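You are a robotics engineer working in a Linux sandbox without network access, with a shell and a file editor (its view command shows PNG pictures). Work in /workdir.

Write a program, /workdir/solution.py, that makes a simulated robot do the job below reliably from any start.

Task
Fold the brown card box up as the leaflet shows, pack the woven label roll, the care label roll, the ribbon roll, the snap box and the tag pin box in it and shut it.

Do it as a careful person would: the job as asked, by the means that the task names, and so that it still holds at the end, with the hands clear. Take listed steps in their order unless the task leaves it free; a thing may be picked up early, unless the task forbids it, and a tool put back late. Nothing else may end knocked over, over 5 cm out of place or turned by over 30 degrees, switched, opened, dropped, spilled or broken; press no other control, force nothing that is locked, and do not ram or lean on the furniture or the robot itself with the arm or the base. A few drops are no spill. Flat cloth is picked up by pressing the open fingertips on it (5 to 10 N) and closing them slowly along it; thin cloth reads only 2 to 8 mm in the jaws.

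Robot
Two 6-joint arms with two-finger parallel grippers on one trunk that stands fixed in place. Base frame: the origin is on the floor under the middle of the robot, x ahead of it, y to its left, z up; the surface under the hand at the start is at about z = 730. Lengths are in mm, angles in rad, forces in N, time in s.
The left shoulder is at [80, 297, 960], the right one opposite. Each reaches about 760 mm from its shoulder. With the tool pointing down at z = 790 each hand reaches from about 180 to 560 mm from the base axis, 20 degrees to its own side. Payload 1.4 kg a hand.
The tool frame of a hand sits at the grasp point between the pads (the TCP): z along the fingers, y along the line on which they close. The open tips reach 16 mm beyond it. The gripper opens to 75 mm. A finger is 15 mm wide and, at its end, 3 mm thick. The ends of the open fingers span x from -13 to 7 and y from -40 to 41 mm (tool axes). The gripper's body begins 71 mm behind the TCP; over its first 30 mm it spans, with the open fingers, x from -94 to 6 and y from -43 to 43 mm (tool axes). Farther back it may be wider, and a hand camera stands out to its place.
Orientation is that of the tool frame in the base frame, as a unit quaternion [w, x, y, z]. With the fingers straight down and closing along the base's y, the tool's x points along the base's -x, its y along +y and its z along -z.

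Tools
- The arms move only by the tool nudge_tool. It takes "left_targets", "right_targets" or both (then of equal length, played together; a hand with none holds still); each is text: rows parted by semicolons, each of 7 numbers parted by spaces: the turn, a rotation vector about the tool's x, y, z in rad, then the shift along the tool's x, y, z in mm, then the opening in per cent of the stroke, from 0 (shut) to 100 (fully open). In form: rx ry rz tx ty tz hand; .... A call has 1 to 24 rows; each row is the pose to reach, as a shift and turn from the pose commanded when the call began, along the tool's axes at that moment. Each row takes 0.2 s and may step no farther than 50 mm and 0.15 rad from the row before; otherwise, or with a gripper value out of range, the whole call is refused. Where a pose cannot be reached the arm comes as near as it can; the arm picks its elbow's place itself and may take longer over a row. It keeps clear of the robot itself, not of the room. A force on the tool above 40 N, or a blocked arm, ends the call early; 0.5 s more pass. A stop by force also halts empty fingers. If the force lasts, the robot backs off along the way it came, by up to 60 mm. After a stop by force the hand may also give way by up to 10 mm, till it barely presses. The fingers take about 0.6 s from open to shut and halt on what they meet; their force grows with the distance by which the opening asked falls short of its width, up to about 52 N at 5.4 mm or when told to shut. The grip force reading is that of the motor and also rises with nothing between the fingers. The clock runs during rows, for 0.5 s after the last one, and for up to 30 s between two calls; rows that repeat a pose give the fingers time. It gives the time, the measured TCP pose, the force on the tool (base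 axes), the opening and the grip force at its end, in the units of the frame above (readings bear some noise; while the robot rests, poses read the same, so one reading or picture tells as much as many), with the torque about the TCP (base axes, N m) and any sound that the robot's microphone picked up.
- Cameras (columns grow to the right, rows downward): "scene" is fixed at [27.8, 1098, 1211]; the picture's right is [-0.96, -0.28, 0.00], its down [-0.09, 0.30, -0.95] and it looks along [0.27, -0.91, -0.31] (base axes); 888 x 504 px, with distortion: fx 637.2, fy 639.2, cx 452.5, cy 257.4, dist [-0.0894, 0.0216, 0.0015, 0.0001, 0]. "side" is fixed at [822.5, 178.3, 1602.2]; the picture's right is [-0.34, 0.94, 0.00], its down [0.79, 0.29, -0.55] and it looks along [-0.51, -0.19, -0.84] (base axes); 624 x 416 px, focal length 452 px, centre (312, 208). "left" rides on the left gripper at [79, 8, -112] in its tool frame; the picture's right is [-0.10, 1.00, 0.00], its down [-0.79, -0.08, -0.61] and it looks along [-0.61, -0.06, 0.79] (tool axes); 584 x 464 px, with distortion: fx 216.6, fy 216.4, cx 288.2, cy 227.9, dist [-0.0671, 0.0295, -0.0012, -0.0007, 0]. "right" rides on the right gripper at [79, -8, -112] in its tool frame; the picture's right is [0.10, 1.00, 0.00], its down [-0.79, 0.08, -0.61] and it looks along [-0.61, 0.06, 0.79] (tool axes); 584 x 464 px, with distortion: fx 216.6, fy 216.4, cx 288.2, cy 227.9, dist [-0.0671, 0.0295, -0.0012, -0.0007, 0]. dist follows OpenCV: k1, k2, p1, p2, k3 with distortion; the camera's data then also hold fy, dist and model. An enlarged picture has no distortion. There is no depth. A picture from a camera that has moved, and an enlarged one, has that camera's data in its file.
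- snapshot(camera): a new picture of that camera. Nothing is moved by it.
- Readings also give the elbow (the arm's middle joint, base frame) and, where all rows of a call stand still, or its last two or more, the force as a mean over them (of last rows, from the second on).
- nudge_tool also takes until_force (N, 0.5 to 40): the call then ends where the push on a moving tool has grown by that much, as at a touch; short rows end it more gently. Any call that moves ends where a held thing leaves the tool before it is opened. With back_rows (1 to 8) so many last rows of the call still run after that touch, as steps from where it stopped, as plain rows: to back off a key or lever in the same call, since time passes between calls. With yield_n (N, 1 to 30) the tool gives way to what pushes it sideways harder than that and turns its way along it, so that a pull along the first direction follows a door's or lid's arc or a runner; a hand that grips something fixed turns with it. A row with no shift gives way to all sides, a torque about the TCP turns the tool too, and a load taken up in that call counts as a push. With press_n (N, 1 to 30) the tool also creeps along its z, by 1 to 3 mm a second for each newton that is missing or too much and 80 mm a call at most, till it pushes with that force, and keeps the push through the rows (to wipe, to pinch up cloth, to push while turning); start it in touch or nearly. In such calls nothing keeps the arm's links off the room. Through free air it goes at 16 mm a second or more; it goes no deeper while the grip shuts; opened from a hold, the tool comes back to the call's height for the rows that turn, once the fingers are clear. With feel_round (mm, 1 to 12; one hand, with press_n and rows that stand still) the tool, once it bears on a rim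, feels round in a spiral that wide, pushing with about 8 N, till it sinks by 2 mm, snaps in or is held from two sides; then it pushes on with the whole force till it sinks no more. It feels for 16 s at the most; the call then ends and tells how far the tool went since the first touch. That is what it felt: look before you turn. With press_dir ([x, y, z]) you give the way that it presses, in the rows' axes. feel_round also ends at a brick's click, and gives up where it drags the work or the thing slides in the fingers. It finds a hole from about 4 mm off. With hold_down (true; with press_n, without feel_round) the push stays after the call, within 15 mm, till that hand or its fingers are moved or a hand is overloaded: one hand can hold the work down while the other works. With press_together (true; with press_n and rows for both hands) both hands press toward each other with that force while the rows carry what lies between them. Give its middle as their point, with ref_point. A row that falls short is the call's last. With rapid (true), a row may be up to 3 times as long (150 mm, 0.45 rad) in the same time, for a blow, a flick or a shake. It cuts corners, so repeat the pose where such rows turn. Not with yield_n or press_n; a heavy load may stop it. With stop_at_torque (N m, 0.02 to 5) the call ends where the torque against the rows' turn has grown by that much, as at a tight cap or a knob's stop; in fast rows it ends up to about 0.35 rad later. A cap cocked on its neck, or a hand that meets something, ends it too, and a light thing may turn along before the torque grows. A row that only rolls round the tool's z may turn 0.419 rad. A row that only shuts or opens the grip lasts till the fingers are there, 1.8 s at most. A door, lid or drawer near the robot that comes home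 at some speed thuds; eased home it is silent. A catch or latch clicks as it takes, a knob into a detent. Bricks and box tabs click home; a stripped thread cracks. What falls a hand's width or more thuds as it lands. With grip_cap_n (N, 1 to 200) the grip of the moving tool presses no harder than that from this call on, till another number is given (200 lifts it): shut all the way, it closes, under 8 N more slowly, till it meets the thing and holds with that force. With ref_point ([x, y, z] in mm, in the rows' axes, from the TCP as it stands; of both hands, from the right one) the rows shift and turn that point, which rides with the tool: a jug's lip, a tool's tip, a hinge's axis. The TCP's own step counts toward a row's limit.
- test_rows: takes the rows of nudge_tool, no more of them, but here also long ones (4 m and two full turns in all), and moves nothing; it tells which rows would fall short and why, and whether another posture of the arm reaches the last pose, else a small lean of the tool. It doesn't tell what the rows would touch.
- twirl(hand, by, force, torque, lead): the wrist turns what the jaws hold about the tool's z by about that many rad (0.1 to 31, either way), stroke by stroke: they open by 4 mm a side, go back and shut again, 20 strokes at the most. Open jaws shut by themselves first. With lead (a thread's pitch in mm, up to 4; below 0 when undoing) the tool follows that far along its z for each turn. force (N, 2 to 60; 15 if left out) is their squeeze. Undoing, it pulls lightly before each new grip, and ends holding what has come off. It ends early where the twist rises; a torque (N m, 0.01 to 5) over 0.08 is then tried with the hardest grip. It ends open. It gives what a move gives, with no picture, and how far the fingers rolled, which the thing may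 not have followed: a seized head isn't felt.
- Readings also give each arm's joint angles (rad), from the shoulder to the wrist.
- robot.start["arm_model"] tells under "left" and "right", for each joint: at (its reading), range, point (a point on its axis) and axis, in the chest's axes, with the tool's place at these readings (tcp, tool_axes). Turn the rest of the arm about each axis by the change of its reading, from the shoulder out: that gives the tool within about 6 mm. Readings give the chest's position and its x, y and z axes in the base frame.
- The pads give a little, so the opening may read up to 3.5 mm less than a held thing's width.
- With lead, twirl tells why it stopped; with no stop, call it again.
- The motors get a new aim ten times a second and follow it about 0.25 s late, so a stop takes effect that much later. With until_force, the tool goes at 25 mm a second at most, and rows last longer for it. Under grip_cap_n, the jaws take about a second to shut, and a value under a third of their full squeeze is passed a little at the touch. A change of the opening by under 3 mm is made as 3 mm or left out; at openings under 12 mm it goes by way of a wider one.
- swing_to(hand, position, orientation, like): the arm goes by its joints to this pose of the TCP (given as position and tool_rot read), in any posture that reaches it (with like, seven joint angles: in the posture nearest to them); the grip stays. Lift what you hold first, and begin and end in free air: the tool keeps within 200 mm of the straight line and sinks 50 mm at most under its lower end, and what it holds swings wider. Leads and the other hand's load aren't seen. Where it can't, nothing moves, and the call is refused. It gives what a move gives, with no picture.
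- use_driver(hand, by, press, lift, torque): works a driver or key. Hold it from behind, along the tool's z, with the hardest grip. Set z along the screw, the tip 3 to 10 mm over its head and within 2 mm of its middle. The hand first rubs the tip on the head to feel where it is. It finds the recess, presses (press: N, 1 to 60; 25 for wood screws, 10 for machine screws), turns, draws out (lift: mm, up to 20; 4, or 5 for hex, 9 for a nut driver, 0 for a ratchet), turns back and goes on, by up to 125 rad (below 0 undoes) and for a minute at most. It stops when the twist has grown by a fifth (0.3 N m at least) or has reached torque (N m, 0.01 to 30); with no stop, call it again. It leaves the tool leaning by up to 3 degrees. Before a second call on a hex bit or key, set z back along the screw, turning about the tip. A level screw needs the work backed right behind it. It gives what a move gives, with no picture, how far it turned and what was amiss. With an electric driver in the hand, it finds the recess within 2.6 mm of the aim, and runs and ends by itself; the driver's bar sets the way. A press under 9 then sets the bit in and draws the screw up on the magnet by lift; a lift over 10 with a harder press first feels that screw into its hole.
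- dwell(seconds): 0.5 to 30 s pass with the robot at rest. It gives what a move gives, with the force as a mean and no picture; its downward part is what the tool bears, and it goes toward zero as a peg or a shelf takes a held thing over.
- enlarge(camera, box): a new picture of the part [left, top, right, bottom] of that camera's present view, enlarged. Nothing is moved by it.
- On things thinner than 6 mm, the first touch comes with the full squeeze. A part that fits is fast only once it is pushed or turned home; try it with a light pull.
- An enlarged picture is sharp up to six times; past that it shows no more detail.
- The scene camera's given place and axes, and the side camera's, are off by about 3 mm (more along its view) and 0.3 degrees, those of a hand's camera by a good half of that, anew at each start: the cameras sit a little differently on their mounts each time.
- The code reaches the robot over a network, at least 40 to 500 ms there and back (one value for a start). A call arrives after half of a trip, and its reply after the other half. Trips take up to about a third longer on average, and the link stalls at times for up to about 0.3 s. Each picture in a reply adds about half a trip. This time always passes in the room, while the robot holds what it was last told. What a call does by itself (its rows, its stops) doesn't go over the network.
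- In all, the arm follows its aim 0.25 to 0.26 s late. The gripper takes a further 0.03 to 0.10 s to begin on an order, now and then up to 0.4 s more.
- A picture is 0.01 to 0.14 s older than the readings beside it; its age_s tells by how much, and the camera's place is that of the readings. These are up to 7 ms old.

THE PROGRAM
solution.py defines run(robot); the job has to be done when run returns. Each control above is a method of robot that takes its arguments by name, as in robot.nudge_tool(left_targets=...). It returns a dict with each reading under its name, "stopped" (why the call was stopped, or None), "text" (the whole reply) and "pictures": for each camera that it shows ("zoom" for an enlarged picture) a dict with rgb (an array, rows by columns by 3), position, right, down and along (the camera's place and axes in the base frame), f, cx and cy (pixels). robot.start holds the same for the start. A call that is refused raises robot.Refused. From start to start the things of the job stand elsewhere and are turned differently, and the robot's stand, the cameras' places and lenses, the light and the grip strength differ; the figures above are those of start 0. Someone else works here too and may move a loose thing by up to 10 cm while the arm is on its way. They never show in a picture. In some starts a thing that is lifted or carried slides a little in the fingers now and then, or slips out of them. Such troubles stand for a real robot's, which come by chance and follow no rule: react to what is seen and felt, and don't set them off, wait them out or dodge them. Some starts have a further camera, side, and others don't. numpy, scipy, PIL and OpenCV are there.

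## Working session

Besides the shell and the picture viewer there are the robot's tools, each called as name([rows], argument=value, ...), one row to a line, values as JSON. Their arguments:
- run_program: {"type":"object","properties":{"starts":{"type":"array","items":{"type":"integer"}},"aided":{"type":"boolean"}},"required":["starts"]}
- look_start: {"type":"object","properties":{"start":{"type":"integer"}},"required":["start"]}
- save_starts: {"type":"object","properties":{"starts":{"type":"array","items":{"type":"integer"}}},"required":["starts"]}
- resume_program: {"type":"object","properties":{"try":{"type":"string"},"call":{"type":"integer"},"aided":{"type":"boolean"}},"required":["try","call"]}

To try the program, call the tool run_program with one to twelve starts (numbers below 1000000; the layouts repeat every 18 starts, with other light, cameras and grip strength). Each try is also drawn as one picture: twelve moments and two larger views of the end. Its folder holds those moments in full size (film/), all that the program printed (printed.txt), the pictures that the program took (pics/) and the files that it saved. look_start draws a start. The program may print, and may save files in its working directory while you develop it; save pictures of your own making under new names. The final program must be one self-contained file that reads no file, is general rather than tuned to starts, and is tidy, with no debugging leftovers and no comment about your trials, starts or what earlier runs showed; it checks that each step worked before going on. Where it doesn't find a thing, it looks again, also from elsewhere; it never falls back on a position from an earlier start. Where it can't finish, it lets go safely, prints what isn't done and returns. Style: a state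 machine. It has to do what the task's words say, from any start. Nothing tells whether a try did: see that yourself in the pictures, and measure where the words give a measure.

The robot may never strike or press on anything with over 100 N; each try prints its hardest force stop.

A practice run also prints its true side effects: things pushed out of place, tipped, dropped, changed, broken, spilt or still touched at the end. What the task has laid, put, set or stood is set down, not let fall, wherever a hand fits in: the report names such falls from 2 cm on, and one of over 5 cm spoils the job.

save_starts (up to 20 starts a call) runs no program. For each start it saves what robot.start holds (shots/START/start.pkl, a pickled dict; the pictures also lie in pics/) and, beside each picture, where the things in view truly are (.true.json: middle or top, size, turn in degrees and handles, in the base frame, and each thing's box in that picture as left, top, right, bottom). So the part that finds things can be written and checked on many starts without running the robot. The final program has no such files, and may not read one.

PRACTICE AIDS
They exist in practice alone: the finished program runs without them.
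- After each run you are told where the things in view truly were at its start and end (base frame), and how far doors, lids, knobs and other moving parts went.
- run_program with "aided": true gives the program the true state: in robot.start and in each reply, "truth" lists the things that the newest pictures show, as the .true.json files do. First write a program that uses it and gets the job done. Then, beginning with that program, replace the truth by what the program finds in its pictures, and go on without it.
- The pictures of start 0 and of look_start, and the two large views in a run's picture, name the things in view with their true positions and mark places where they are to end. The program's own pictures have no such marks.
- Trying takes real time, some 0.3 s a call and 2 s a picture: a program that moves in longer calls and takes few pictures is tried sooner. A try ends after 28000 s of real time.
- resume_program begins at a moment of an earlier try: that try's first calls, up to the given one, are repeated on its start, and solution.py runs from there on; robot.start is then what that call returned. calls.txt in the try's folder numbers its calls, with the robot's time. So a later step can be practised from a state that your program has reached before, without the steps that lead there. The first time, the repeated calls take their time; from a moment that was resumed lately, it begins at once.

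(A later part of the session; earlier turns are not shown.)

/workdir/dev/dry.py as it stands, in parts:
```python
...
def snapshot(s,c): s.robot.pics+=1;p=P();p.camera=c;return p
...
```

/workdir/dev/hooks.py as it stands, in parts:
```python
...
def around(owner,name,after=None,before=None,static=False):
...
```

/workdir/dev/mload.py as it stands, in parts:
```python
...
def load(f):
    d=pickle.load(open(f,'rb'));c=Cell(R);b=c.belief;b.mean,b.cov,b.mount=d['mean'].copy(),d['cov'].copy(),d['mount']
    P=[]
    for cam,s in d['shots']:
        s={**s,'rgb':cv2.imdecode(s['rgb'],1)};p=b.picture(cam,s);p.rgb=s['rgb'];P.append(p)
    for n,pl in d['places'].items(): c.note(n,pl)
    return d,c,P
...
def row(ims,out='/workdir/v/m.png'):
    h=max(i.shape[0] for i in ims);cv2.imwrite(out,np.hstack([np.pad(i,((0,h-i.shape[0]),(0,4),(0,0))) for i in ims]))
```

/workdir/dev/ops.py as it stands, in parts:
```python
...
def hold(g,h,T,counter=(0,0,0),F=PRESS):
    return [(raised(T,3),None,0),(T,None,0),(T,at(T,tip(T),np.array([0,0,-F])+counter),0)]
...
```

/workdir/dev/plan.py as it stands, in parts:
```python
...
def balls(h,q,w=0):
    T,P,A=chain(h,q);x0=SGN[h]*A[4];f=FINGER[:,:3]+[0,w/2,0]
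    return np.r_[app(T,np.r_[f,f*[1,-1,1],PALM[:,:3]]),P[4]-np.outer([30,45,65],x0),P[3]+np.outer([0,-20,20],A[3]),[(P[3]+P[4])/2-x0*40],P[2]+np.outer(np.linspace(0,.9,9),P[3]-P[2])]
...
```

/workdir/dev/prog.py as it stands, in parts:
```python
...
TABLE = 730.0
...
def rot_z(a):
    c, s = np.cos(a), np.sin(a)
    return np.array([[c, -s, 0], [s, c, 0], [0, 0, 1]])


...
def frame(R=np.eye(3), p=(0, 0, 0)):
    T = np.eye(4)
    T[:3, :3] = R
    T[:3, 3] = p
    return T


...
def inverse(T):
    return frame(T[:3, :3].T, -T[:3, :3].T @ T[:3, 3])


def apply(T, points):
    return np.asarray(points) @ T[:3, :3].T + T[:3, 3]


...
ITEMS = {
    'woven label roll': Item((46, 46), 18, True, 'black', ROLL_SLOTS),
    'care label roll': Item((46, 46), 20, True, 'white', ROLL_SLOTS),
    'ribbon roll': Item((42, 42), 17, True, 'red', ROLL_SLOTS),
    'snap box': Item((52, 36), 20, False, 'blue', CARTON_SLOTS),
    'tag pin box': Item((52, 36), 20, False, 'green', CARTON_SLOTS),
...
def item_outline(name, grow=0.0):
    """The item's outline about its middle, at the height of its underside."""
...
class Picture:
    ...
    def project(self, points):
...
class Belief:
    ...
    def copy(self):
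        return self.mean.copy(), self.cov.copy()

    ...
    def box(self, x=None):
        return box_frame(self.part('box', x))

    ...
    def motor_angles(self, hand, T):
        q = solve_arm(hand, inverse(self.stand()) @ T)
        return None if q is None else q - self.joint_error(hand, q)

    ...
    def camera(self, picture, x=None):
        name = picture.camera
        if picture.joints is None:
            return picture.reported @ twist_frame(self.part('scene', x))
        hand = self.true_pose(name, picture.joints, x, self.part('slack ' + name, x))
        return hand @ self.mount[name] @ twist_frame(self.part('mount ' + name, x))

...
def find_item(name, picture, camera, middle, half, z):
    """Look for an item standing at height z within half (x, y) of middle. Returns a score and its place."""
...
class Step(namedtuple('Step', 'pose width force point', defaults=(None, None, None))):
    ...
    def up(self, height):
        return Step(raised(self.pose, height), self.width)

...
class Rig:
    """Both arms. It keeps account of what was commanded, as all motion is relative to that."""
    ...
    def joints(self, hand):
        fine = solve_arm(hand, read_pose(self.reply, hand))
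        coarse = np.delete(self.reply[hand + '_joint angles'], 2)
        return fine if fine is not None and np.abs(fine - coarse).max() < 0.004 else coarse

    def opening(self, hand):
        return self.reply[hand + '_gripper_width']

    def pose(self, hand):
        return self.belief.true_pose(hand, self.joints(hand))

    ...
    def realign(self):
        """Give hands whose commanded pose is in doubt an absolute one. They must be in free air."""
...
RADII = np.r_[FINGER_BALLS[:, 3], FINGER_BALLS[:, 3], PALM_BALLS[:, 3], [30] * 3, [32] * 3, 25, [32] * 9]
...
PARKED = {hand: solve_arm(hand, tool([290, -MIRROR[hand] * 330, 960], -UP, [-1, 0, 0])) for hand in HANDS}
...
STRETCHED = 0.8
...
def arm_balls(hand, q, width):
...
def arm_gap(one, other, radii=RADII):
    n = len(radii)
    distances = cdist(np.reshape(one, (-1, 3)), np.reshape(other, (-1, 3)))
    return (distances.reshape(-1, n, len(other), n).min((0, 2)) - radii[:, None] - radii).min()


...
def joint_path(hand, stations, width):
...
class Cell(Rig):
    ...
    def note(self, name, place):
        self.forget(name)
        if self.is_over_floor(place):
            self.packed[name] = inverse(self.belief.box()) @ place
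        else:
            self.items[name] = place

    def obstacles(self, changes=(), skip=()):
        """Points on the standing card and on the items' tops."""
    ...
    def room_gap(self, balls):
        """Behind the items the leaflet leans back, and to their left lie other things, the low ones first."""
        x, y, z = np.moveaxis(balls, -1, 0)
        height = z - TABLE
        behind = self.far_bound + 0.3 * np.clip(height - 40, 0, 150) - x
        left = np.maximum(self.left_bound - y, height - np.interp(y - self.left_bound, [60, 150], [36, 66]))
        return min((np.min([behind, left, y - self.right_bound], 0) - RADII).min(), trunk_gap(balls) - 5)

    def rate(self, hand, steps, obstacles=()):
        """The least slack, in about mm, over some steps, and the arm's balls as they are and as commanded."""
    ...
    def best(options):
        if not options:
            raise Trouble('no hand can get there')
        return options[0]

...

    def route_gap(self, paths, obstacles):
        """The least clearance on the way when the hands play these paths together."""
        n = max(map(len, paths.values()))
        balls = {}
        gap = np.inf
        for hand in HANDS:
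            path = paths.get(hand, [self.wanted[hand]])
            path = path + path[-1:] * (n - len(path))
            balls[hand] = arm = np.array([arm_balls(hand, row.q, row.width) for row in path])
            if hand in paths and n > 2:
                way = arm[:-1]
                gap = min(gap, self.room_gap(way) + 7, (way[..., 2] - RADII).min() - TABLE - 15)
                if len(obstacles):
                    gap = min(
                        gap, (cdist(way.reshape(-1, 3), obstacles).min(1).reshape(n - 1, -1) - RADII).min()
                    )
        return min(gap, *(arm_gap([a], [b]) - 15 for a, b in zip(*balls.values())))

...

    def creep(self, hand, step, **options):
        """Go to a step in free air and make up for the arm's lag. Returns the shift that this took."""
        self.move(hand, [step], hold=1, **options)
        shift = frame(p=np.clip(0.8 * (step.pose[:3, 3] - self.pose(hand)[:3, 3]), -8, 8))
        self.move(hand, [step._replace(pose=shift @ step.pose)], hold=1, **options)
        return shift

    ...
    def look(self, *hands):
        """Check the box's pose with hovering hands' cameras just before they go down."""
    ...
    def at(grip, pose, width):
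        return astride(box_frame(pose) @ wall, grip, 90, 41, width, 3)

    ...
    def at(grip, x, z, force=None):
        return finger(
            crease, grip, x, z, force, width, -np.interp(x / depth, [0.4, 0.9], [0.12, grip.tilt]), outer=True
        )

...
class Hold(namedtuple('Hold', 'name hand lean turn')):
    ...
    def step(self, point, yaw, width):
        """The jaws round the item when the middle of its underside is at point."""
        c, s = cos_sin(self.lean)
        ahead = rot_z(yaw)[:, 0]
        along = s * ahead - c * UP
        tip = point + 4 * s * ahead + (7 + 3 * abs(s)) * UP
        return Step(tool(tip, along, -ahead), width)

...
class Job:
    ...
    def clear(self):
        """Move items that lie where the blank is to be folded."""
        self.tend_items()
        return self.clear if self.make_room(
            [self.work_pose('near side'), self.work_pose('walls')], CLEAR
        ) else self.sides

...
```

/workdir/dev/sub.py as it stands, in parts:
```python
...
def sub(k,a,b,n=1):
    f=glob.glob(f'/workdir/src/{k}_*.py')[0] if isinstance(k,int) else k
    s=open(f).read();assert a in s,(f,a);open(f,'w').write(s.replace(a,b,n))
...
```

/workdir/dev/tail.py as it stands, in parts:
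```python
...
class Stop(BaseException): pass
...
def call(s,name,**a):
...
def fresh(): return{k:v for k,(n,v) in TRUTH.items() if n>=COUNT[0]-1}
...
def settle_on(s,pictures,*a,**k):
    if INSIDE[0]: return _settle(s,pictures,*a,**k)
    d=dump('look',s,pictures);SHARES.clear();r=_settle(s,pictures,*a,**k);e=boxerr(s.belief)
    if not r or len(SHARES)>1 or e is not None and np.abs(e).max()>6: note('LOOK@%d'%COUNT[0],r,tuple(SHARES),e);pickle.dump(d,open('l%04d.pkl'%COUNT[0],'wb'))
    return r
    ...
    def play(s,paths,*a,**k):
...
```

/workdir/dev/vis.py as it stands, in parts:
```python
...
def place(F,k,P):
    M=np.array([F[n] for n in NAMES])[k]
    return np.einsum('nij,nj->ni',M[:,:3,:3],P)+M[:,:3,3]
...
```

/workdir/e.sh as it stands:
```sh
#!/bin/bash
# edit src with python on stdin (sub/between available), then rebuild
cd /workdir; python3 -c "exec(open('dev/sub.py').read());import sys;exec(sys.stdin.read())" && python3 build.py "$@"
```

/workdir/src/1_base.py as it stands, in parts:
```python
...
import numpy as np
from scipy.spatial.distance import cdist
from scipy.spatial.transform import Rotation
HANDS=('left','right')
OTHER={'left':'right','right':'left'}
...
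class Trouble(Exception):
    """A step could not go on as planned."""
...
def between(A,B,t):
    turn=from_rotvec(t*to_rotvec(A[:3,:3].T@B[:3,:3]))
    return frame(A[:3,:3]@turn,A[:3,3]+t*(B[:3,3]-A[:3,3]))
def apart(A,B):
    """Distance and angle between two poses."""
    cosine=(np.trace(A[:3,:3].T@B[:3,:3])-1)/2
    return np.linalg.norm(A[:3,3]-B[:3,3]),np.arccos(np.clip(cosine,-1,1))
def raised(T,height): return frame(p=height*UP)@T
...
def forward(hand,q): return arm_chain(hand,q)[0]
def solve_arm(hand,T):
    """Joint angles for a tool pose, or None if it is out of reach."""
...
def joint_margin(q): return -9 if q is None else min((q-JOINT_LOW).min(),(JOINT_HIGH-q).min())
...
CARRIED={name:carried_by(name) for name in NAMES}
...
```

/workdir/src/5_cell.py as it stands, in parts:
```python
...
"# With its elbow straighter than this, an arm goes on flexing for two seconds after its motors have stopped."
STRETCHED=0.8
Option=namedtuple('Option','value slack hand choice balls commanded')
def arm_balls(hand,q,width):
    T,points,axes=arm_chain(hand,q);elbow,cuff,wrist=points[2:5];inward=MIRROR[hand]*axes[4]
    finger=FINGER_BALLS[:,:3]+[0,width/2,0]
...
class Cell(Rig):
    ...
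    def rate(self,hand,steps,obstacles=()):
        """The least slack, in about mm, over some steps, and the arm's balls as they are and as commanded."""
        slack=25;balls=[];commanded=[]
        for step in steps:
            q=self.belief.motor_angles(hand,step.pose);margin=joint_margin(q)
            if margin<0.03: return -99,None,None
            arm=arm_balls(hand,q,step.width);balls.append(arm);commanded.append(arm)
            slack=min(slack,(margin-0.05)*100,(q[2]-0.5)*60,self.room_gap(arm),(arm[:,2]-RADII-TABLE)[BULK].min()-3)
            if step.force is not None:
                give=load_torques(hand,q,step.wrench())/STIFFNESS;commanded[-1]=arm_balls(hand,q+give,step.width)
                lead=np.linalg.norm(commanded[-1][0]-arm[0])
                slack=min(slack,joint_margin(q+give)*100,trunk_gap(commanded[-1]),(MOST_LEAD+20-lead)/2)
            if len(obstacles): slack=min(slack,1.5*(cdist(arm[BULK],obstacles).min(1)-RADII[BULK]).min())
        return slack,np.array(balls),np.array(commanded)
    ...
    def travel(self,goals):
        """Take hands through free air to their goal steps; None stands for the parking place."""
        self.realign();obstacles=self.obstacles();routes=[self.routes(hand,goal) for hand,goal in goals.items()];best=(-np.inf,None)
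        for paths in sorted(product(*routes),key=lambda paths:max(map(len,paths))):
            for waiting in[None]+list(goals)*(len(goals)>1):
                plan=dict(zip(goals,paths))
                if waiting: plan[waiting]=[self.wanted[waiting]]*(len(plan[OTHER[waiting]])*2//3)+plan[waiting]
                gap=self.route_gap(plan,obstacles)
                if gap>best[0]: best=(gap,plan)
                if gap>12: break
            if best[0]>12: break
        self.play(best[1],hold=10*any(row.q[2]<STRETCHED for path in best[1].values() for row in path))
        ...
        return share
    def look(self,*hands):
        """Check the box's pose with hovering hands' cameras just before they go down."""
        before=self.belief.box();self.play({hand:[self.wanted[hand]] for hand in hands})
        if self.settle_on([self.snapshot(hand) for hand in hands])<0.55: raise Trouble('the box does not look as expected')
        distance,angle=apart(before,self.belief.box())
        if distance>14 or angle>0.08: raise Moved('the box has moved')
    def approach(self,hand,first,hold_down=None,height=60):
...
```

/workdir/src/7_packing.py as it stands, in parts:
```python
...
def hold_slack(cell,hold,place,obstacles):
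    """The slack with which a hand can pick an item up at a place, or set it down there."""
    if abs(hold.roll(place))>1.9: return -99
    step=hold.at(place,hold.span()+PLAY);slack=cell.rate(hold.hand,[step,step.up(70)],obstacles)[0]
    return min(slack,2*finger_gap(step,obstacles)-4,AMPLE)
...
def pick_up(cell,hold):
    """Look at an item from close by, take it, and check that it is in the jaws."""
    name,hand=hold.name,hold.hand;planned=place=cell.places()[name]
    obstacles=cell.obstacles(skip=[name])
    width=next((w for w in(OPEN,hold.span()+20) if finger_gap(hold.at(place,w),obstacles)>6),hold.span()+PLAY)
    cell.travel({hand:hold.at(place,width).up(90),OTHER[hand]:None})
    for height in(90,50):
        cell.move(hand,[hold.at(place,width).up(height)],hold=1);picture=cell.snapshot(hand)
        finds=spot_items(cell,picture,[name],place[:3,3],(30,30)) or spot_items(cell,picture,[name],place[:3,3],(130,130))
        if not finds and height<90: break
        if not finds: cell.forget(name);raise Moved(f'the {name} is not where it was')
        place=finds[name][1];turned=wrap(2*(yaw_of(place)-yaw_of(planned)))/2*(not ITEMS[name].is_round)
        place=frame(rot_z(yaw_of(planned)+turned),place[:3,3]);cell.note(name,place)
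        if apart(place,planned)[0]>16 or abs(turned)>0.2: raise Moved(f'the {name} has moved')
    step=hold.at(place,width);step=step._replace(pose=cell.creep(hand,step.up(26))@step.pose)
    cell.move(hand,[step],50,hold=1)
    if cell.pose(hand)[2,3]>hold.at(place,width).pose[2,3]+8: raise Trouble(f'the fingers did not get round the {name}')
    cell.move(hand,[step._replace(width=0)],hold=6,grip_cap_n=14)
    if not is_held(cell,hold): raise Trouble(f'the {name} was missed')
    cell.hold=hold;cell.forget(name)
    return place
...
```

resume_program(try="117_start47", call=315)

```text
start 47: the program ran to its end; ended at 713 s after 105 calls; force stops 1, the hardest at 40 N; side effects: none; picture: runs/122_start47/film.png
truly, at the start (base frame, mm): brown card box middle [371.0, 11.0, 731.0], turned -30.0 degrees; woven label roll middle [589.0, -211.0, 739.0], turned 108.0 degrees; brown card box inside top [372.0, 13.0, 733.0], turned -30.0 degrees; care label roll middle [623.0, -112.0, 740.0], turned -11.0 degrees; ribbon roll middle [588.0, 33.0, 738.0], turned -110.0 degrees; snap box middle [656.0, 255.0, 740.0], turned 94.0 degrees; tag pin box middle [681.0, 131.0, 740.0], turned -29.0 degrees; thread reel middle [365.0, 520.0, 757.0], turned 90.0 degrees; spare label bundle middle [285.0, 522.0, 742.0], turned -84.0 degrees; brown card box right front ear middle [429.0, -128.0, 731.0], turned to -0.0 degrees (shut 90.0, open 0.0); brown card box inner wall middle [301.0, -110.0, 731.0], turned to 0.0 degrees (shut 90.0, open 0.0); brown card box wall top middle [314.0, -88.0, 731.0], turned to -0.0 degrees (shut 90.0, open 0.0); brown card box front wall middle [327.0, -66.0, 731.0], turned to -0.0 degrees (shut 90.0, open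 0.0); small square tray middle [320.0, 410.0, 741.0], turned -90.0 degrees; brown card box right side middle [475.0, -48.0, 731.0], turned to 0.0 degrees (shut 90.0, open 0.0); folded yellow t-shirt middle [525.0, 450.0, 761.0], turned -89.0 degrees
truly, at the end (base frame, mm): brown card box middle [376.0, -44.0, 731.0], turned -8.0 degrees; woven label roll middle [589.0, -211.0, 739.0], turned 108.0 degrees; brown card box inside top [376.0, -42.0, 733.0], turned -8.0 degrees; care label roll middle [623.0, -112.0, 740.0], turned -11.0 degrees; ribbon roll middle [588.0, 33.0, 738.0], turned -110.0 degrees; snap box middle [656.0, 255.0, 740.0], turned 94.0 degrees; tag pin box middle [681.0, 131.0, 740.0], turned -29.0 degrees; brown card box lid flap middle [413.0, 207.0, 732.0], turned to 0.3 degrees (shut 90.0, open 0.0); brown card box lid middle [401.0, 128.0, 732.0], turned to 0.0 degrees (shut 90.0, open 0.0); brown card box right lid wing middle [509.0, 115.0, 732.0], turned to 0.5 degrees (shut 90.0, open 0.0); brown card box inner wall middle [356.0, -183.0, 732.0], turned to 0.1 degrees (shut 90.0, open 0.0); brown card box right front ear middle [437.0, -118.0, 757.0], turned to 87.6 degrees (shut 90.0, open 0.0); brown card box wall top middle [359.0, -158.0, 732.0], turned to 0.8 degrees (shut 90.0, open 0.0); folded yellow t-shirt middle [525.0, 450.0, 761.0], turned -89.0 degrees; brown card box left lid wing middle [294.0, 146.0, 732.0], turned to 0.3 degrees (shut 90.0, open 0.0); small square tray middle [320.0, 410.0, 741.0], turned -90.0 degrees
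truly, parts that move: brown card box right front ear turns from 90 (shut) to 0 (open) degrees: -0 at the start, -0 to 87.6 on the way, 87.6 at the end; brown card box inner wall turns from 90 (shut) to 0 (open) degrees: 0 at the start, 0 to 0.1 on the way, 0.1 at the end; brown card box wall top turns from 90 (shut) to 0 (open) degrees: -0 at the start, -0 to 0.8 on the way, 0.8 at the end; brown card box front wall turns from 90 (shut) to 0 (open) degrees: -0 at the start, -0 to -0 on the way, 0 at the end; brown card box right side turns from 90 (shut) to 0 (open) degrees: 0 at the start, 0 to 83.6 on the way, 83.6 at the end; brown card box right back ear turns from 90 (shut) to 0 (open) degrees: 86.6 at the start, 86.6 to 86.6 on the way, 86.6 at the end; brown card box right lid wing turns from 90 (shut) to 0 (open) degrees: 0.5 at the start, 0.5 to 0.5 on the way, 0.5 at the end; brown card box back wall turns from 90 (shut) to 0 (open) degrees: 0 at the start, 0 to 0 on the way, 0 at the end
```

```bash
cd /workdir && cut -c1-200 runs/122*/printed.txt | head -32
```

```text
left 1.6 [0.1 0.3 1.6 1.  1.6 0.1] [ 0. -0. -0.] [ 1. -1.] [404. 267. 959.]
left 0.9 [0.1 0.7 0.9 1.3 1.6 0.1] [ 0. -0.  0.] [0. 1.] [498. 261. 969.]
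left 1.6 [0.1 0.2 1.6 1.  1.6 0.1] [-0.  0. -0.] [ 0. -0.] [403. 267. 958.]
left 0.7 [0.1 0.8 0.7 1.4 1.6 0.1] [ 0. -0.  0.] [-1.  1.] [523. 259. 965.]
left 1.6 [0.1 0.2 1.6 1.  1.6 0.1] [-0.  0. -0.] [0. 0.] [404. 266. 958.]
left 0.6 [0.1 0.9 0.6 1.3 1.6 0.1] [ 0. -0. -0.] [  1. -31.] [540. 257. 962.]
left 0.9 [0.1 0.7 0.9 1.3 1.6 0.1] [-0.  0. -0.] [ 1. 25.] [499. 261. 973.]
left 0.5 [0.1 0.9 0.5 1.2 1.6 0.1] [ 0.   0.  -0.1] [  0. -37.] [575. 254. 951.]
left 0.6 [0.1 0.9 0.6 1.3 1.6 0.1] [-0.   0.   0.1] [ 1. 32.] [538. 257. 963.]
left 0.5 [0.1 0.9 0.5 1.2 1.6 0.1] [ 0.  0. -0.] [ -0. -21.] [575. 254. 951.]
left 0.7 [0.1 0.8 0.7 1.4 1.6 0.1] [-0.  0.  0.] [ 1. 39.] [519. 258. 969.]
left 0.4 [0.1 1.  0.6 1.2 1.6 0.1] [ 0.   0.1 -0.1] [0. 4.] [567. 256. 905.]
left 1.6 [0.1 0.3 1.7 0.7 1.6 0.1] [-0.  0. -0.] [ 0. 66.] [436. 265. 910.]
right 1.6 [0.1 0.3 1.6 1.  1.6 0.1] [ 0. -0. -0.] [-0. -1.] [ 420. -249.  958.]
right 0.9 [0.1 0.7 0.9 1.3 1.6 0.1] [ 0. -0.  0.] [-0.  1.] [ 512. -238.  971.]
right 1.6 [0.1 0.3 1.6 1.  1.6 0.1] [-0.  0. -0.] [ 0. -3.] [ 418. -250.  960.]
right 0.7 [0.1 0.8 0.7 1.4 1.6 0.1] [ 0. -0.  0.] [-0.  0.] [ 530. -236.  966.]
right 1.6 [0.1 0.3 1.6 1.  1.6 0.1] [ 0. -0. -0.] [ 0. -3.] [ 419. -250.  960.]
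right 0.6 [0.1 0.9 0.6 1.4 1.6 0.1] [ 0. -0.  0.] [-0.  3.] [ 541. -234.  969.]
right 0.9 [0.1 0.7 0.9 1.3 1.6 0.1] [-0.  0. -0.] [ 0. -2.] [ 511. -238.  973.]
right 0.5 [0.1 1.  0.5 1.4 1.6 0.1] [-0. -0.  0.] [-0.  9.] [ 552. -232.  967.]
right 0.6 [0.1 0.9 0.6 1.4 1.6 0.1] [-0.  0.  0.] [ -0. -10.] [ 537. -235.  958.]
right 0.5 [0.1 0.9 0.5 1.4 1.6 0.1] [ 0. -0. -0.] [0. 3.] [ 549. -234.  968.]
right 0.7 [0.1 0.8 0.7 1.4 1.6 0.1] [-0.  0. -0.] [-0. -2.] [ 527. -236.  964.]
right 0.4 [0.1 1.  0.4 1.4 1.6 0.1] [ 0. -0.  0.] [-0. 10.] [ 554. -233.  964.]
right 1.6 [0.1 0.2 1.6 1.  1.6 0.1] [-0.  0. -0.] [ 0. -4.] [ 413. -250.  956.]
STOP@363 stopped (left hand): the force on the to
stopped at 420
                                                                                                                                                                                                        
```

```bash
cd /workdir && sed -n '/§ The arms/,$p' src/1_base.py | head -60; grep -n "JOINT_HIGH *=\|JOINT_LOW *=" src/*; python3 -c "
import pickle,numpy as np
s=pickle.load(open('shots/0/start.pkl','rb'));print([j['range'] for j in s['arm_model']['left']['joints']] if 'joints' in s['arm_model']['left'] else s['arm_model']['left'])
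for r in ('117_start47','117_start34','117_start35','117_start49','117_start50','117_start51'):
    import glob
    d=pickle.load(open(sorted(glob.glob('runs/'+r+'/s0*.pkl'))[5],'rb'));m=d['mean'];print(r,m[29:35].round(3),m[47:53].round(3),len(m))
" | cut -c1-600
```

```text
src/1_base.py:64:JOINT_LOW=np.array([-2.583,-1.536,0.035,-1.536,0.035,-2.059])
src/1_base.py:65:JOINT_HIGH=np.array([3.019,2.059,3.054,1.536,3.107,2.059])
{'at': [0.16476, 0.08744, 0.0, 1.57289, 1.48056, 1.58144, 0.16057], 'range': [[-2.58309, 3.01942], [-1.53589, 2.05949], [0.0, 0.0], [0.03491, 3.05433], [-1.53589, 1.53589], [0.03491, 3.10669], [-2.05949, 2.05949]], 'point': [[60.0, 300.0, -40.9], [79.7, 296.7, 0.0], [79.7, 296.7, 0.0], [102.4, 292.9, 263.0], [348.5, 252.0, 300.9], [387.5, 245.6, 226.9], [348.6, 252.4, 191.6]], 'axis': [[0.0, 0.0, -1.0], [0.164, 0.9865, 0.0], [0.0, 0.0, 0.0], [0.164, 0.9865, 0.0], [0.164, 0.9865, 0.0], [0.9865, -0.164, 0.0008], [-0.0026, -0.0103, 0.9999]], 'slides': [False, False, False, False, False, False, Fa
117_start47 [-0.038  0.071 -0.051 -0.04   0.016  0.007] [-0.     0.002 -0.001  0.032 -0.014  0.019] 68
117_start34 [ 0.033  0.015 -0.041 -0.026  0.006 -0.003] [ 0.002 -0.002  0.     0.022 -0.008  0.006] 68
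117_start35 [-0.073 -0.025 -0.025  0.02   0.004 -0.007] [0.001 0.    0.    0.004 0.006 0.006] 68
117_start49 [-0.011  0.027 -0.042  0.019  0.     0.011] [0.    0.    0.    0.006 0.011 0.002] 68
117_start50 [-0.043  0.006 -0.01   0.004 -0.003 -0.001] [ 0.001  0.    -0.     0.01  -0.001  0.005] 68
117_start51 [ 0.029  0.028 -0.052  0.006 -0.011  0.009] [-0.001  0.001 -0.001 -0.031  0.008 -0.002] 68
```

```bash
cd /workdir/dev && cat > t5.py <<'E'
from mload import *
np.set_printoptions(precision=2,suppress=True,linewidth=200)
ims=[]
for f in sys.argv[1:]:
    d,c,P=load('/workdir/runs/'+f+'.pkl');b=c.belief;t=d['truth'];p=P[0];cam=b.camera(p);im=p.rgb[...,::-1].copy()
    for n in d['names']:
        s,pl=find_item(n,p,cam,d['middle'],(30,30),TABLE);print(f,n,p.joints,'%.2f'%s,None if pl is None else pl[:2,3],d['middle'][:2],t.get(n))
        if n in t:
            for q in p.project(apply(inverse(cam),apply(frame(rot_z(np.radians(t[n][3])),[*t[n][:2],TABLE+ITEMS[n].height]),item_outline(n)))): cv2.circle(im,tuple(np.int32(q)),1,(0,255,0),-1)
    ims.append(im[:360,90:490])
row(ims)
E
python3 t5.py 117_start35/i0624 117_start35/i0637 117_start49/i0695 109_start23/i0593
```

```text
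117_start35/i0624 snap box [ 0.01  1.04  1.04  0.5   1.45 -0.14] 0.00 None [645. 271.] [ 566.  320.  740. -103.    0.]
117_start35/i0637 snap box [ 0.01  1.    0.95  0.62  1.45 -0.14] 0.00 None [645. 271.] [ 566.  320.  740. -103.    0.]
117_start49/i0695 ribbon roll [0.43 0.88 1.2  0.47 1.93 0.67] 0.00 [ 558. -131.] [ 588. -101.] [ 588. -104.  738. -116.    0.]
109_start23/i0593 snap box [0.29 1.03 0.97 0.9  1.78 0.87] 1.19 [ 568. -165.] [ 555. -165.] [ 563. -161.  740.   56.    0.]
```

View /workdir/v/m.png

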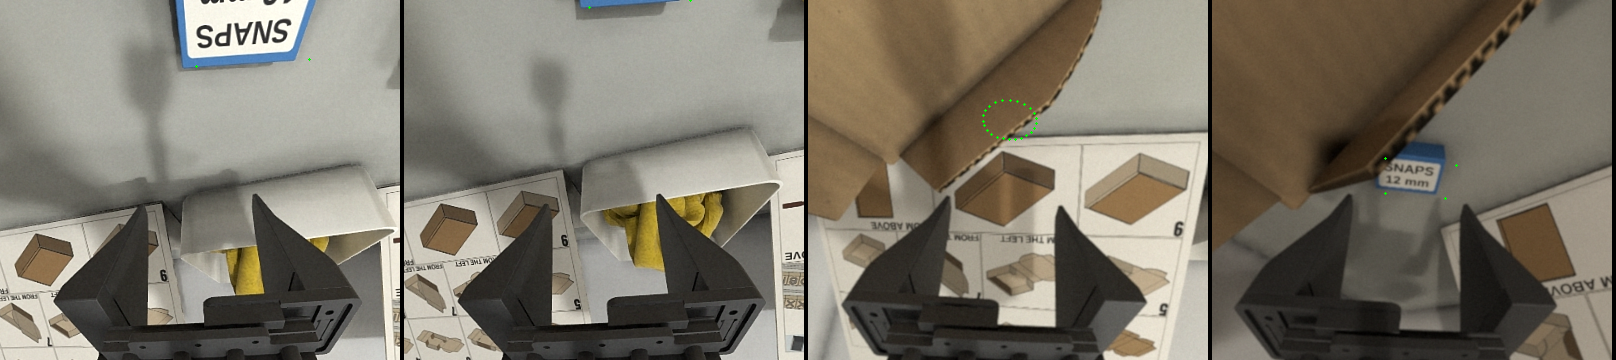

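```bash
cd /workdir && cat >> dev/tail.py <<'E'
GAPS=[];around(Cell,'route_gap',lambda r,*a:GAPS.append(r))
def _gap(r,*a):
    if max(GAPS)<6: note('GAP@%d'%COUNT[0],round(max(GAPS)))
    GAPS.clear()
around(Cell,'travel',_gap)
E
cat > dev/x_b.py <<'E'
_p3=Rig.play
def play3(s,paths,*a,**k):
    m=max(map(len,paths.values()))
    if m>4:
        play3(s,{h:p[:3] for h,p in paths.items()},**k);return play3(s,{h:p[3:] or p[-1:] for h,p in paths.items()},*a,**k)
    _p3(s,paths,*a,**k);s.call('snapshot',camera='scene');t=fresh();h='right';balls=arm_balls(h,s.joints(h),s.opening(h));D=cdist(balls,s.obstacles()).min(1)-RADII
    print(COUNT[0],t.get('box'),t.get('back'),s.pose(h)[:3,3].round(),s.joints(h).round(2),D.argmin(),D.min().round(),balls[D.argmin()].round())
Rig.play=play3
E
python3 build.py dev extra=x_b.py resume=/workdir/runs/117_start49/s0692.pkl calls=693
```

```text
3460 lines; long: [1093, 1221, 2739, 3038]
```

resume_program(try="117_start49", call=692, aided=true)

```text
start 49: the program ran to its end; ended at 1206 s after 0 calls; force stops 0; side effects: none; picture: runs/123_start49/film.png
truly, at the start (base frame, mm): brown card box middle [278.0, -134.0, 731.0], turned -155.0 degrees; woven label roll middle [571.0, -136.0, 739.0], turned 99.0 degrees; brown card box inside top [279.0, -135.0, 733.0], turned -155.0 degrees; care label roll middle [538.0, -352.0, 740.0], turned -56.0 degrees; ribbon roll middle [423.0, 27.0, 738.0], turned -85.0 degrees; snap box middle [470.0, -67.0, 740.0], turned -7.0 degrees; tag pin box middle [499.0, 50.0, 740.0], turned 158.0 degrees; thread reel middle [315.0, 470.0, 757.0], turned 90.0 degrees; small square tray middle [270.0, 360.0, 741.0], turned -90.0 degrees; spare label bundle middle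 [235.0, 472.0, 742.0], turned -84.0 degrees; brown card box back wall middle [316.0, -215.0, 731.0], turned to -0.0 degrees (shut 90.0, open 0.0); brown card box lid middle [352.0, -291.0, 731.0], turned to -0.0 degrees (shut 90.0, open 0.0); folded yellow t-shirt middle [475.0, 400.0, 761.0], turned -89.0 degrees; brown card box left back ear middle [423.0, -163.0, 731.0], turned to 0.0 degrees (shut 90.0, open 0.0); brown card box right back ear middle [208.0, -264.0, 731.0], turned to 0.0 degrees (shut 90.0, open 0.0); brown card box left lid wing middle [451.0, -247.0, 731.0], turned to 0.0 degrees (shut 90.0, open 0.0)
truly, at the end (base frame, mm): brown card box middle [389.0, 27.0, 731.0], turned -175.0 degrees; woven label roll middle [335.0, -1.0, 742.0], turned 73.0 degrees; brown card box inside top [389.0, 26.0, 733.0], turned -175.0 degrees; care label roll middle [389.0, 0.0, 743.0], turned -23.0 degrees; ribbon roll middle [588.0, -104.0, 738.0], turned -116.0 degrees; snap box middle [592.0, -193.0, 740.0], turned -92.0 degrees; tag pin box middle [591.0, 134.0, 740.0], turned -87.0 degrees; brown card box lid flap middle [404.0, -159.0, 862.0], turned to 60.6 degrees (shut 90.0, open 0.0); brown card box left lid wing middle [493.0, -101.0, 817.0], turned to 87.6 degrees (shut 90.0, open 0.0); brown card box lid middle [401.0, -118.0, 803.0], turned to 0.6 degrees (shut 90.0, open 0.0); brown card box wall top middle [384.0, 91.0, 777.0], turned to 88.2 degrees (shut 90.0, open 0.0); brown card box right lid wing middle [308.0, -116.0, 817.0], turned to 89.8 degrees (shut 90.0, open 0.0); brown card box left front ear middle [452.0, 96.0, 754.0], turned to 89.6 degrees (shut 90.0, open 0.0); brown card box left back ear middle [465.0, -30.0, 754.0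], turned to 90.0 degrees (shut 90.0, open 0.0); brown card box front wall middle [383.0, 94.0, 754.0], turned to 89.3 degrees (shut 90.0, open 0.0); brown card box inner wall middle [384.0, 87.0, 755.0], turned to 90.9 degrees (shut 90.0, open 0.0)
truly, parts that move: brown card box back wall turns from 90 (shut) to 0 (open) degrees: -0 at the start, -1.1 to 58.2 on the way, 42 at the end; brown card box lid turns from 90 (shut) to 0 (open) degrees: -0 at the start, -0.4 to 14.1 on the way, 0.6 at the end; brown card box left back ear turns from 90 (shut) to 0 (open) degrees: 0 at the start, -11.9 to 162.3 on the way, 90 at the end; brown card box right back ear turns from 90 (shut) to 0 (open) degrees: 0 at the start, -78.4 to 166 on the way, 90 at the end; brown card box left lid wing turns from 90 (shut) to 0 (open) degrees: 0 at the start, 0 to 172 on the way, 87.6 at the end; brown card box left front ear turns from 90 (shut) to 0 (open) degrees: -0 at the start, -27 to 151.2 on the way, 89.6 at the end; brown card box left side turns from 90 (shut) to 0 (open) degrees: 0 at the start, 0 to 148.9 on the way, 89.1 at the end; brown card box lid flap turns from 90 (shut) to 0 (open) degrees: 0 at the start, 0 to 120.5 on the way, 60.6 at the end
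```

```bash
cd /workdir && cut -c1-170 runs/123*/printed.txt | head -16
```

```text
[692]
hold ribbon roll slot (right,37,0.262) s12
> pick_up (ribbon roll,right,37,0.262)
    ~~~~~~~~~~~^^^^^^^^^^^^^^^^^^^^^^^^^^^^^^^^^^^^^^^^^^^^^^^^^^^^^^^^^
  File "<string>", line 25, in g
  File "<string>", line 41, in travel
  File "solution.py", line 1500, in travel
    gap = self.route_gap(plan, obstacles)
  File "<string>", line 40, in <lambda>
  File "solution.py", line 3458, in _gap
    if max(GAPS)<6: note('GAP@%d'%COUNT[0],round(max(GAPS)))
       ~~~^^^^^^
ValueError: max() iterable argument is empty

                                                                                                                                                                          
```

```bash
cd /workdir && sed -i 's/^def _gap(r/def gapnote(r/; s/around(Cell,.travel.,_gap)/around(Cell,"travel",gapnote)/' dev/tail.py && python3 build.py dev extra=x_b.py resume=/workdir/runs/117_start49/s0692.pkl calls=693
```

```text
3460 lines; long: [1093, 1221, 2739, 3038]
```

resume_program(try="117_start49", call=692, aided=true)

```text
start 49: the program ran to its end; ended at 1210 s after 6 calls; force stops 0; side effects: none; picture: runs/124_start49/film.png
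truly, at the start (base frame, mm): brown card box middle [278.0, -134.0, 731.0], turned -155.0 degrees; woven label roll middle [571.0, -136.0, 739.0], turned 99.0 degrees; brown card box inside top [279.0, -135.0, 733.0], turned -155.0 degrees; care label roll middle [538.0, -352.0, 740.0], turned -56.0 degrees; ribbon roll middle [423.0, 27.0, 738.0], turned -85.0 degrees; snap box middle [470.0, -67.0, 740.0], turned -7.0 degrees; tag pin box middle [499.0, 50.0, 740.0], turned 158.0 degrees; thread reel middle [315.0, 470.0, 757.0], turned 90.0 degrees; small square tray middle [270.0, 360.0, 741.0], turned -90.0 degrees; spare label bundle middle [235.0, 472.0, 742.0], turned -84.0 degrees; brown card box back wall middle [316.0, -215.0, 731.0], turned to -0.0 degrees (shut 90.0, open 0.0); brown card box lid middle [352.0, -291.0, 731.0], turned to -0.0 degrees (shut 90.0, open 0.0); folded yellow t-shirt middle [475.0, 400.0, 761.0], turned -89.0 degrees; brown card box left back ear middle [423.0, -163.0, 731.0], turned to 0.0 degrees (shut 90.0, open 0.0); brown card box right back ear middle [208.0, -264.0, 731.0], turned to 0.0 degrees (shut 90.0, open 0.0); brown card box left lid wing middle [451.0, -247.0, 731.0], turned to 0.0 degrees (shut 90.0, open 0.0)
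truly, at the end (base frame, mm): brown card box middle [389.0, 29.0, 731.0], turned -173.0 degrees; woven label roll middle [337.0, -2.0, 742.0], turned 75.0 degrees; brown card box inside top [390.0, 27.0, 733.0], turned -173.0 degrees; care label roll middle [391.0, 2.0, 743.0], turned -21.0 degrees; ribbon roll middle [588.0, -104.0, 738.0], turned -116.0 degrees; snap box middle [592.0, -193.0, 740.0], turned -92.0 degrees; tag pin box middle [591.0, 134.0, 740.0], turned -87.0 degrees; brown card box left lid wing middle [498.0, -100.0, 814.0], turned to 87.6 degrees (shut 90.0, open 0.0); card box leaflet middle [726.0, -143.0, 863.0], turned -92.0 degrees; brown card box left back ear middle [468.0, -26.0, 754.0], turned to 90.0 degrees (shut 90.0, open 0.0); brown card box lid middle [407.0, -120.0, 799.0], turned to 0.1 degrees (shut 90.0, open 0.0); brown card box left side middle [486.0, 40.0, 754.0], turned to 89.1 degrees (shut 90.0, open 0.0); brown card box lid flap middle [412.0, -164.0, 856.0], turned to 60.6 degrees (shut 90.0, open 0.0); brown card box back wall middle [399.0, -55.0, 746.0], turned to 39.2 degrees (shut 90.0, open 0.0); small square tray middle [270.0, 360.0, 741.0], turned -90.0 degrees; thread reel middle [315.0, 470.0, 757.0], turned 90.0 degrees
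truly, parts that move: brown card box back wall turns from 90 (shut) to 0 (open) degrees: -0 at the start, -0 to 42 on the way, 39.2 at the end; brown card box lid turns from 90 (shut) to 0 (open) degrees: -0 at the start, -0 to 0.6 on the way, 0.1 at the end; brown card box left back ear turns from 90 (shut) to 0 (open) degrees: 0 at the start, 0 to 90 on the way, 90 at the end; brown card box right back ear turns from 90 (shut) to 0 (open) degrees: 0 at the start, 0 to 90 on the way, 90 at the end; brown card box left lid wing turns from 90 (shut) to 0 (open) degrees: 0 at the start, 0 to 87.6 on the way, 87.6 at the end; brown card box lid flap turns from 90 (shut) to 0 (open) degrees: 60.6 at the start, 60.6 to 60.6 on the way, 60.6 at the end; brown card box wall top turns from 90 (shut) to 0 (open) degrees: 88.2 at the start, 88.2 to 88.2 on the way, 88.2 at the end; brown card box right lid wing turns from 90 (shut) to 0 (open) degrees: 89.8 at the start, 89.8 to 89.8 on the way, 89.8 at the end
```

```bash
cd /workdir && cut -c1-170 runs/124*/printed.txt | head -16
```

```text
[692]
hold ribbon roll slot (right,37,0.262) s12
694 [389.   27.   -3.1] 42.0 [ 480. -101.  876.] [0.4 0.9 1.  1.1 1.6 0.6] 8 11.0 [ 488. -124.  866.]
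696 [389.  29.  -3.] 39.2 [ 538. -103.  839.] [0.4 0.9 1.1 0.7 1.8 0.6] 13 42.0 [ 525. -132.  889.]
698 [389.  29.  -3.] 39.2 [ 576. -104.  830.] [0.4 0.9 1.2 0.5 1.9 0.7] 33 50.0 [448. -53. 884.]
> pick_up (ribbon roll,right,37,0.262)
                   ~~~~~~~^^^^^^^^^^^^
  File "<string>", line 16, in g
  File "solution.py", line 2823, in pick_up
    cell.travel({hand: hold.at(place, width).up(90), OTHER[hand]: None})
    ~~~~~~~~~~~^^^^^^^^^^^^^^^^^^^^^^^^^^^^^^^^^^^^^^^^^^^^^^^^^^^^^^^^^
  File "<string>", line 26, in g
  File "solution.py", line 3458, in gapnote
    if max(GAPS)<6: note('GAP@%d'%COUNT[0],round(max(GAPS)))
       ~~~^^^^^^
ValueError: max() iterable argument is empty
```

```bash
cd /workdir && grep -n "import" src/1_base.py && ./e.sh <<'EOF'
sub(1,"from scipy.spatial.distance import cdist\n","from scipy.spatial import KDTree\nfrom scipy.spatial.distance import cdist\n")
between(5,"    def route_gap(","    def creep(",'''    def route(self,hand,path,obstacles):
        """A path with the arm's balls at each row, and the least clearance that they keep on the way."""
        arm=np.array([arm_balls(hand,row.q,row.width) for row in[self.wanted[hand],*path]])
        way=np.linspace(arm[1:-1],arm[2:],3,endpoint=False).reshape(-1,*arm.shape[1:])
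        if len(path)<3: return Route(path,arm,np.inf)
        gaps=self.room_gap(way)+7,(way[...,2]-RADII).min()-TABLE-15,(obstacles.query(way)[0]-RADII).min()-9
        return Route(path,arm,min(gaps))
    def routes(self,hand,goal,obstacles):
        start=self.wanted[hand].q;end=PARKED[hand] if goal is None else self.belief.motor_angles(hand,goal.pose)
        if joint_margin(end)<0: raise Trouble(f'the {hand} hand cannot reach {goal.pose[:3,3].round()}')
        ways=[[]]
        for height in(840,900,970):
            lifted=[solve_arm(hand,raised(T,max(0,height-T[2,3]))) for T in(forward(hand,start),forward(hand,end))]
            ways.append([q for q in lifted if joint_margin(q)>0 and q[2]>0.65])
        ways+=[[PARKED[hand]],ways[-1][:1]+[PARKED[hand]]+ways[-1][1:]]
        for shoulder in np.outer((0.12,0.25,0.4),np.eye(6)[1]): ways+=[[end-shoulder],[start-shoulder,end-shoulder]]
        width=self.wanted[hand].width if goal is None else goal.width
        return[self.route(hand,joint_path(hand,[start,*way,end],width),obstacles) for way in ways]
    def travel(self,goals):
        """Take hands through free air to their goal steps; None stands for the parking place."""
        self.realign();obstacles=KDTree(self.obstacles());best=(-np.inf,None)
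        routes=[self.routes(hand,goals[hand],obstacles) if hand in goals else[self.route(hand,[],obstacles)] for hand in HANDS]
        for pair in sorted(product(*routes),key=lambda pair:max(len(route.path) for route in pair)):
            if best[0]>12 or min(route.gap for route in pair)<=best[0]: continue
            left,right=(len(route.path) for route in pair);rows=np.arange(1,left+right+1)
            for waits in((0,0),(right*2//3,0),(0,left*2//3)):
                arms=[route.balls[np.clip(rows-wait,0,len(route.path))] for route,wait in zip(pair,waits)]
                gap=min(*(route.gap for route in pair),*(arm_gap([a],[b])-15 for a,b in zip(*arms)))
                plan={hand:[self.wanted[hand]]*wait+route.path for hand,route,wait in zip(HANDS,pair,waits) if route.path}
                if best[0]<min(gap,12.001) and best[0]<=12: best=(gap,plan)
        self.play(best[1],hold=10*any(row.q[2]<STRETCHED for path in best[1].values() for row in path))
''')
sub(5,"            if best[0]>12 or min(route.gap for route in pair)<=best[0]: continue\n","            if min(AMPLE_GAP,*(route.gap for route in pair))<=best[0]: continue\n")
sub(5,"                gap=min(*(route.gap for route in pair),*(arm_gap","                gap=min(AMPLE_GAP,*(route.gap for route in pair),*(arm_gap")
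sub(5,"                if best[0]<min(gap,12.001) and best[0]<=12: best=(gap,plan)\n","                if gap>best[0]: best=(gap,plan)\n")
sub(5,"STRETCHED=0.8\n","STRETCHED=0.8\nAMPLE_GAP=12\nRoute=namedtuple('Route','path balls gap')\n")
sub(5,"(q[2]-0.5)*60","(q[2]-0.56)*64")
between(5,"    def look(self,*hands):","        distance,angle=apart(before",'''    def look(self,*hands):
        """Check the box's pose with hovering hands' cameras just before they go down."""
        before=self.belief.box();self.play({hand:[self.wanted[hand]] for hand in hands})
        pictures=[self.snapshot(hand) for hand in hands]
        if all(self.settle_on(pictures,ignored=ignored)<0.55 for ignored in((),CARRIED['back'])): raise Trouble('the box does not look as expected')
''')
sub(7,"slack=cell.rate(hold.hand,[step,step.up(70)],obstacles)[0]","slack=cell.rate(hold.hand,[step.up(height) for height in(0,30,60,85)],obstacles)[0]")
sub(7,"hold.at(place,width).up(90),OTHER","hold.at(place,width).up(85),OTHER")
sub(7,"for height in(90,50):","for height in(85,50):")
sub(7,"if not finds and height<90: break","if not finds and height==50: break")
sub('dev/tail.py',"GAPS=[];around(Cell,'route_gap',lambda r,*a:GAPS.append(r))","GAPS=[];around(Cell,'routes',lambda r,*a:GAPS.append(max(x.gap for x in r)))")
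sub('dev/tail.py',"if max(GAPS)<6: note('GAP@%d'%COUNT[0],round(max(GAPS)))","if min(GAPS,default=9)<3: note('GAP@%d'%COUNT[0],round(min(GAPS)))")
EOF
grep -n "route_gap\|'routes'\|travel" dev/hooks.py dev/dry.py | cut -c1-200; sed -n 1,30p dev/hooks.py | cut -c1-220
```

```text
7:import re
8:from collections import Counter, namedtuple
9:from contextlib import suppress
10:from functools import cached_property
11:from itertools import product
12:import cv2
13:import numpy as np
14:from scipy.spatial.distance import cdist
15:from scipy.spatial.transform import Rotation
3333 lines; long: [1094, 1222, 2750, 3049]
dev/hooks.py:38:_travel=Cell.travel;_gap=Cell.route_gap
dev/hooks.py:39:def travel(s,goals):
dev/hooks.py:40:    G=[];s.route_gap=lambda *a:(G.append(_gap(s,*a)),G[-1])[1]
dev/hooks.py:41:    try: _travel(s,goals)
dev/hooks.py:42:    finally: del s.route_gap
dev/hooks.py:44:Cell.travel=travel
# logging hooks shared by the dry run and by dev builds (exec'd in the program's namespace)
import time as _time
np.set_printoptions(precision=1,suppress=True,linewidth=200)
def short(v):
    if isinstance(v,(float,np.floating)): return '%.3g'%v
    if isinstance(v,np.ndarray): return '['+' '.join('%.0f'%x for x in v[:3,3])+' z %.1f %.1f]'%tuple(v[:2,2]) if v.shape==(4,4) else 'R' if v.shape==(3,3) else str(v)
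    if isinstance(v,(tuple,list)): return '('+','.join(map(short,v[:5]))+')'
    return str(v)
LINE=[]
def note(*a): LINE.append(' '.join(map(short,a)))
def flush():
    if LINE: print(' '.join(LINE));LINE.clear()
def logged(name):
    f=globals()[name]
    def g(cell,*a,**k):
        flush();note('>',name,*[x for x in a if not isinstance(x,list)][:2]);r=f(cell,*a,**k)
        if isinstance(r,(bool,np.bool_,list)): note('=',r)
        return r
    globals()[name]=g
for _n in'slide_box tow_box prise bend fold_ear set_panel lift_front roll_front seat_front lift_back pick_up set_down search'.split(): logged(_n)
def around(owner,name,after=None,before=None,static=False):
    f=globals()[name] if owner is None else getattr(owner,name)
    def g(*a,**k):
        if before: before(*a)
        r=f(*a,**k)
        if after: after(r,*a)
        return r
    if owner is None: globals()[name]=g
    else: setattr(owner,name,staticmethod(g) if static else g)
SLACKS=[]
```

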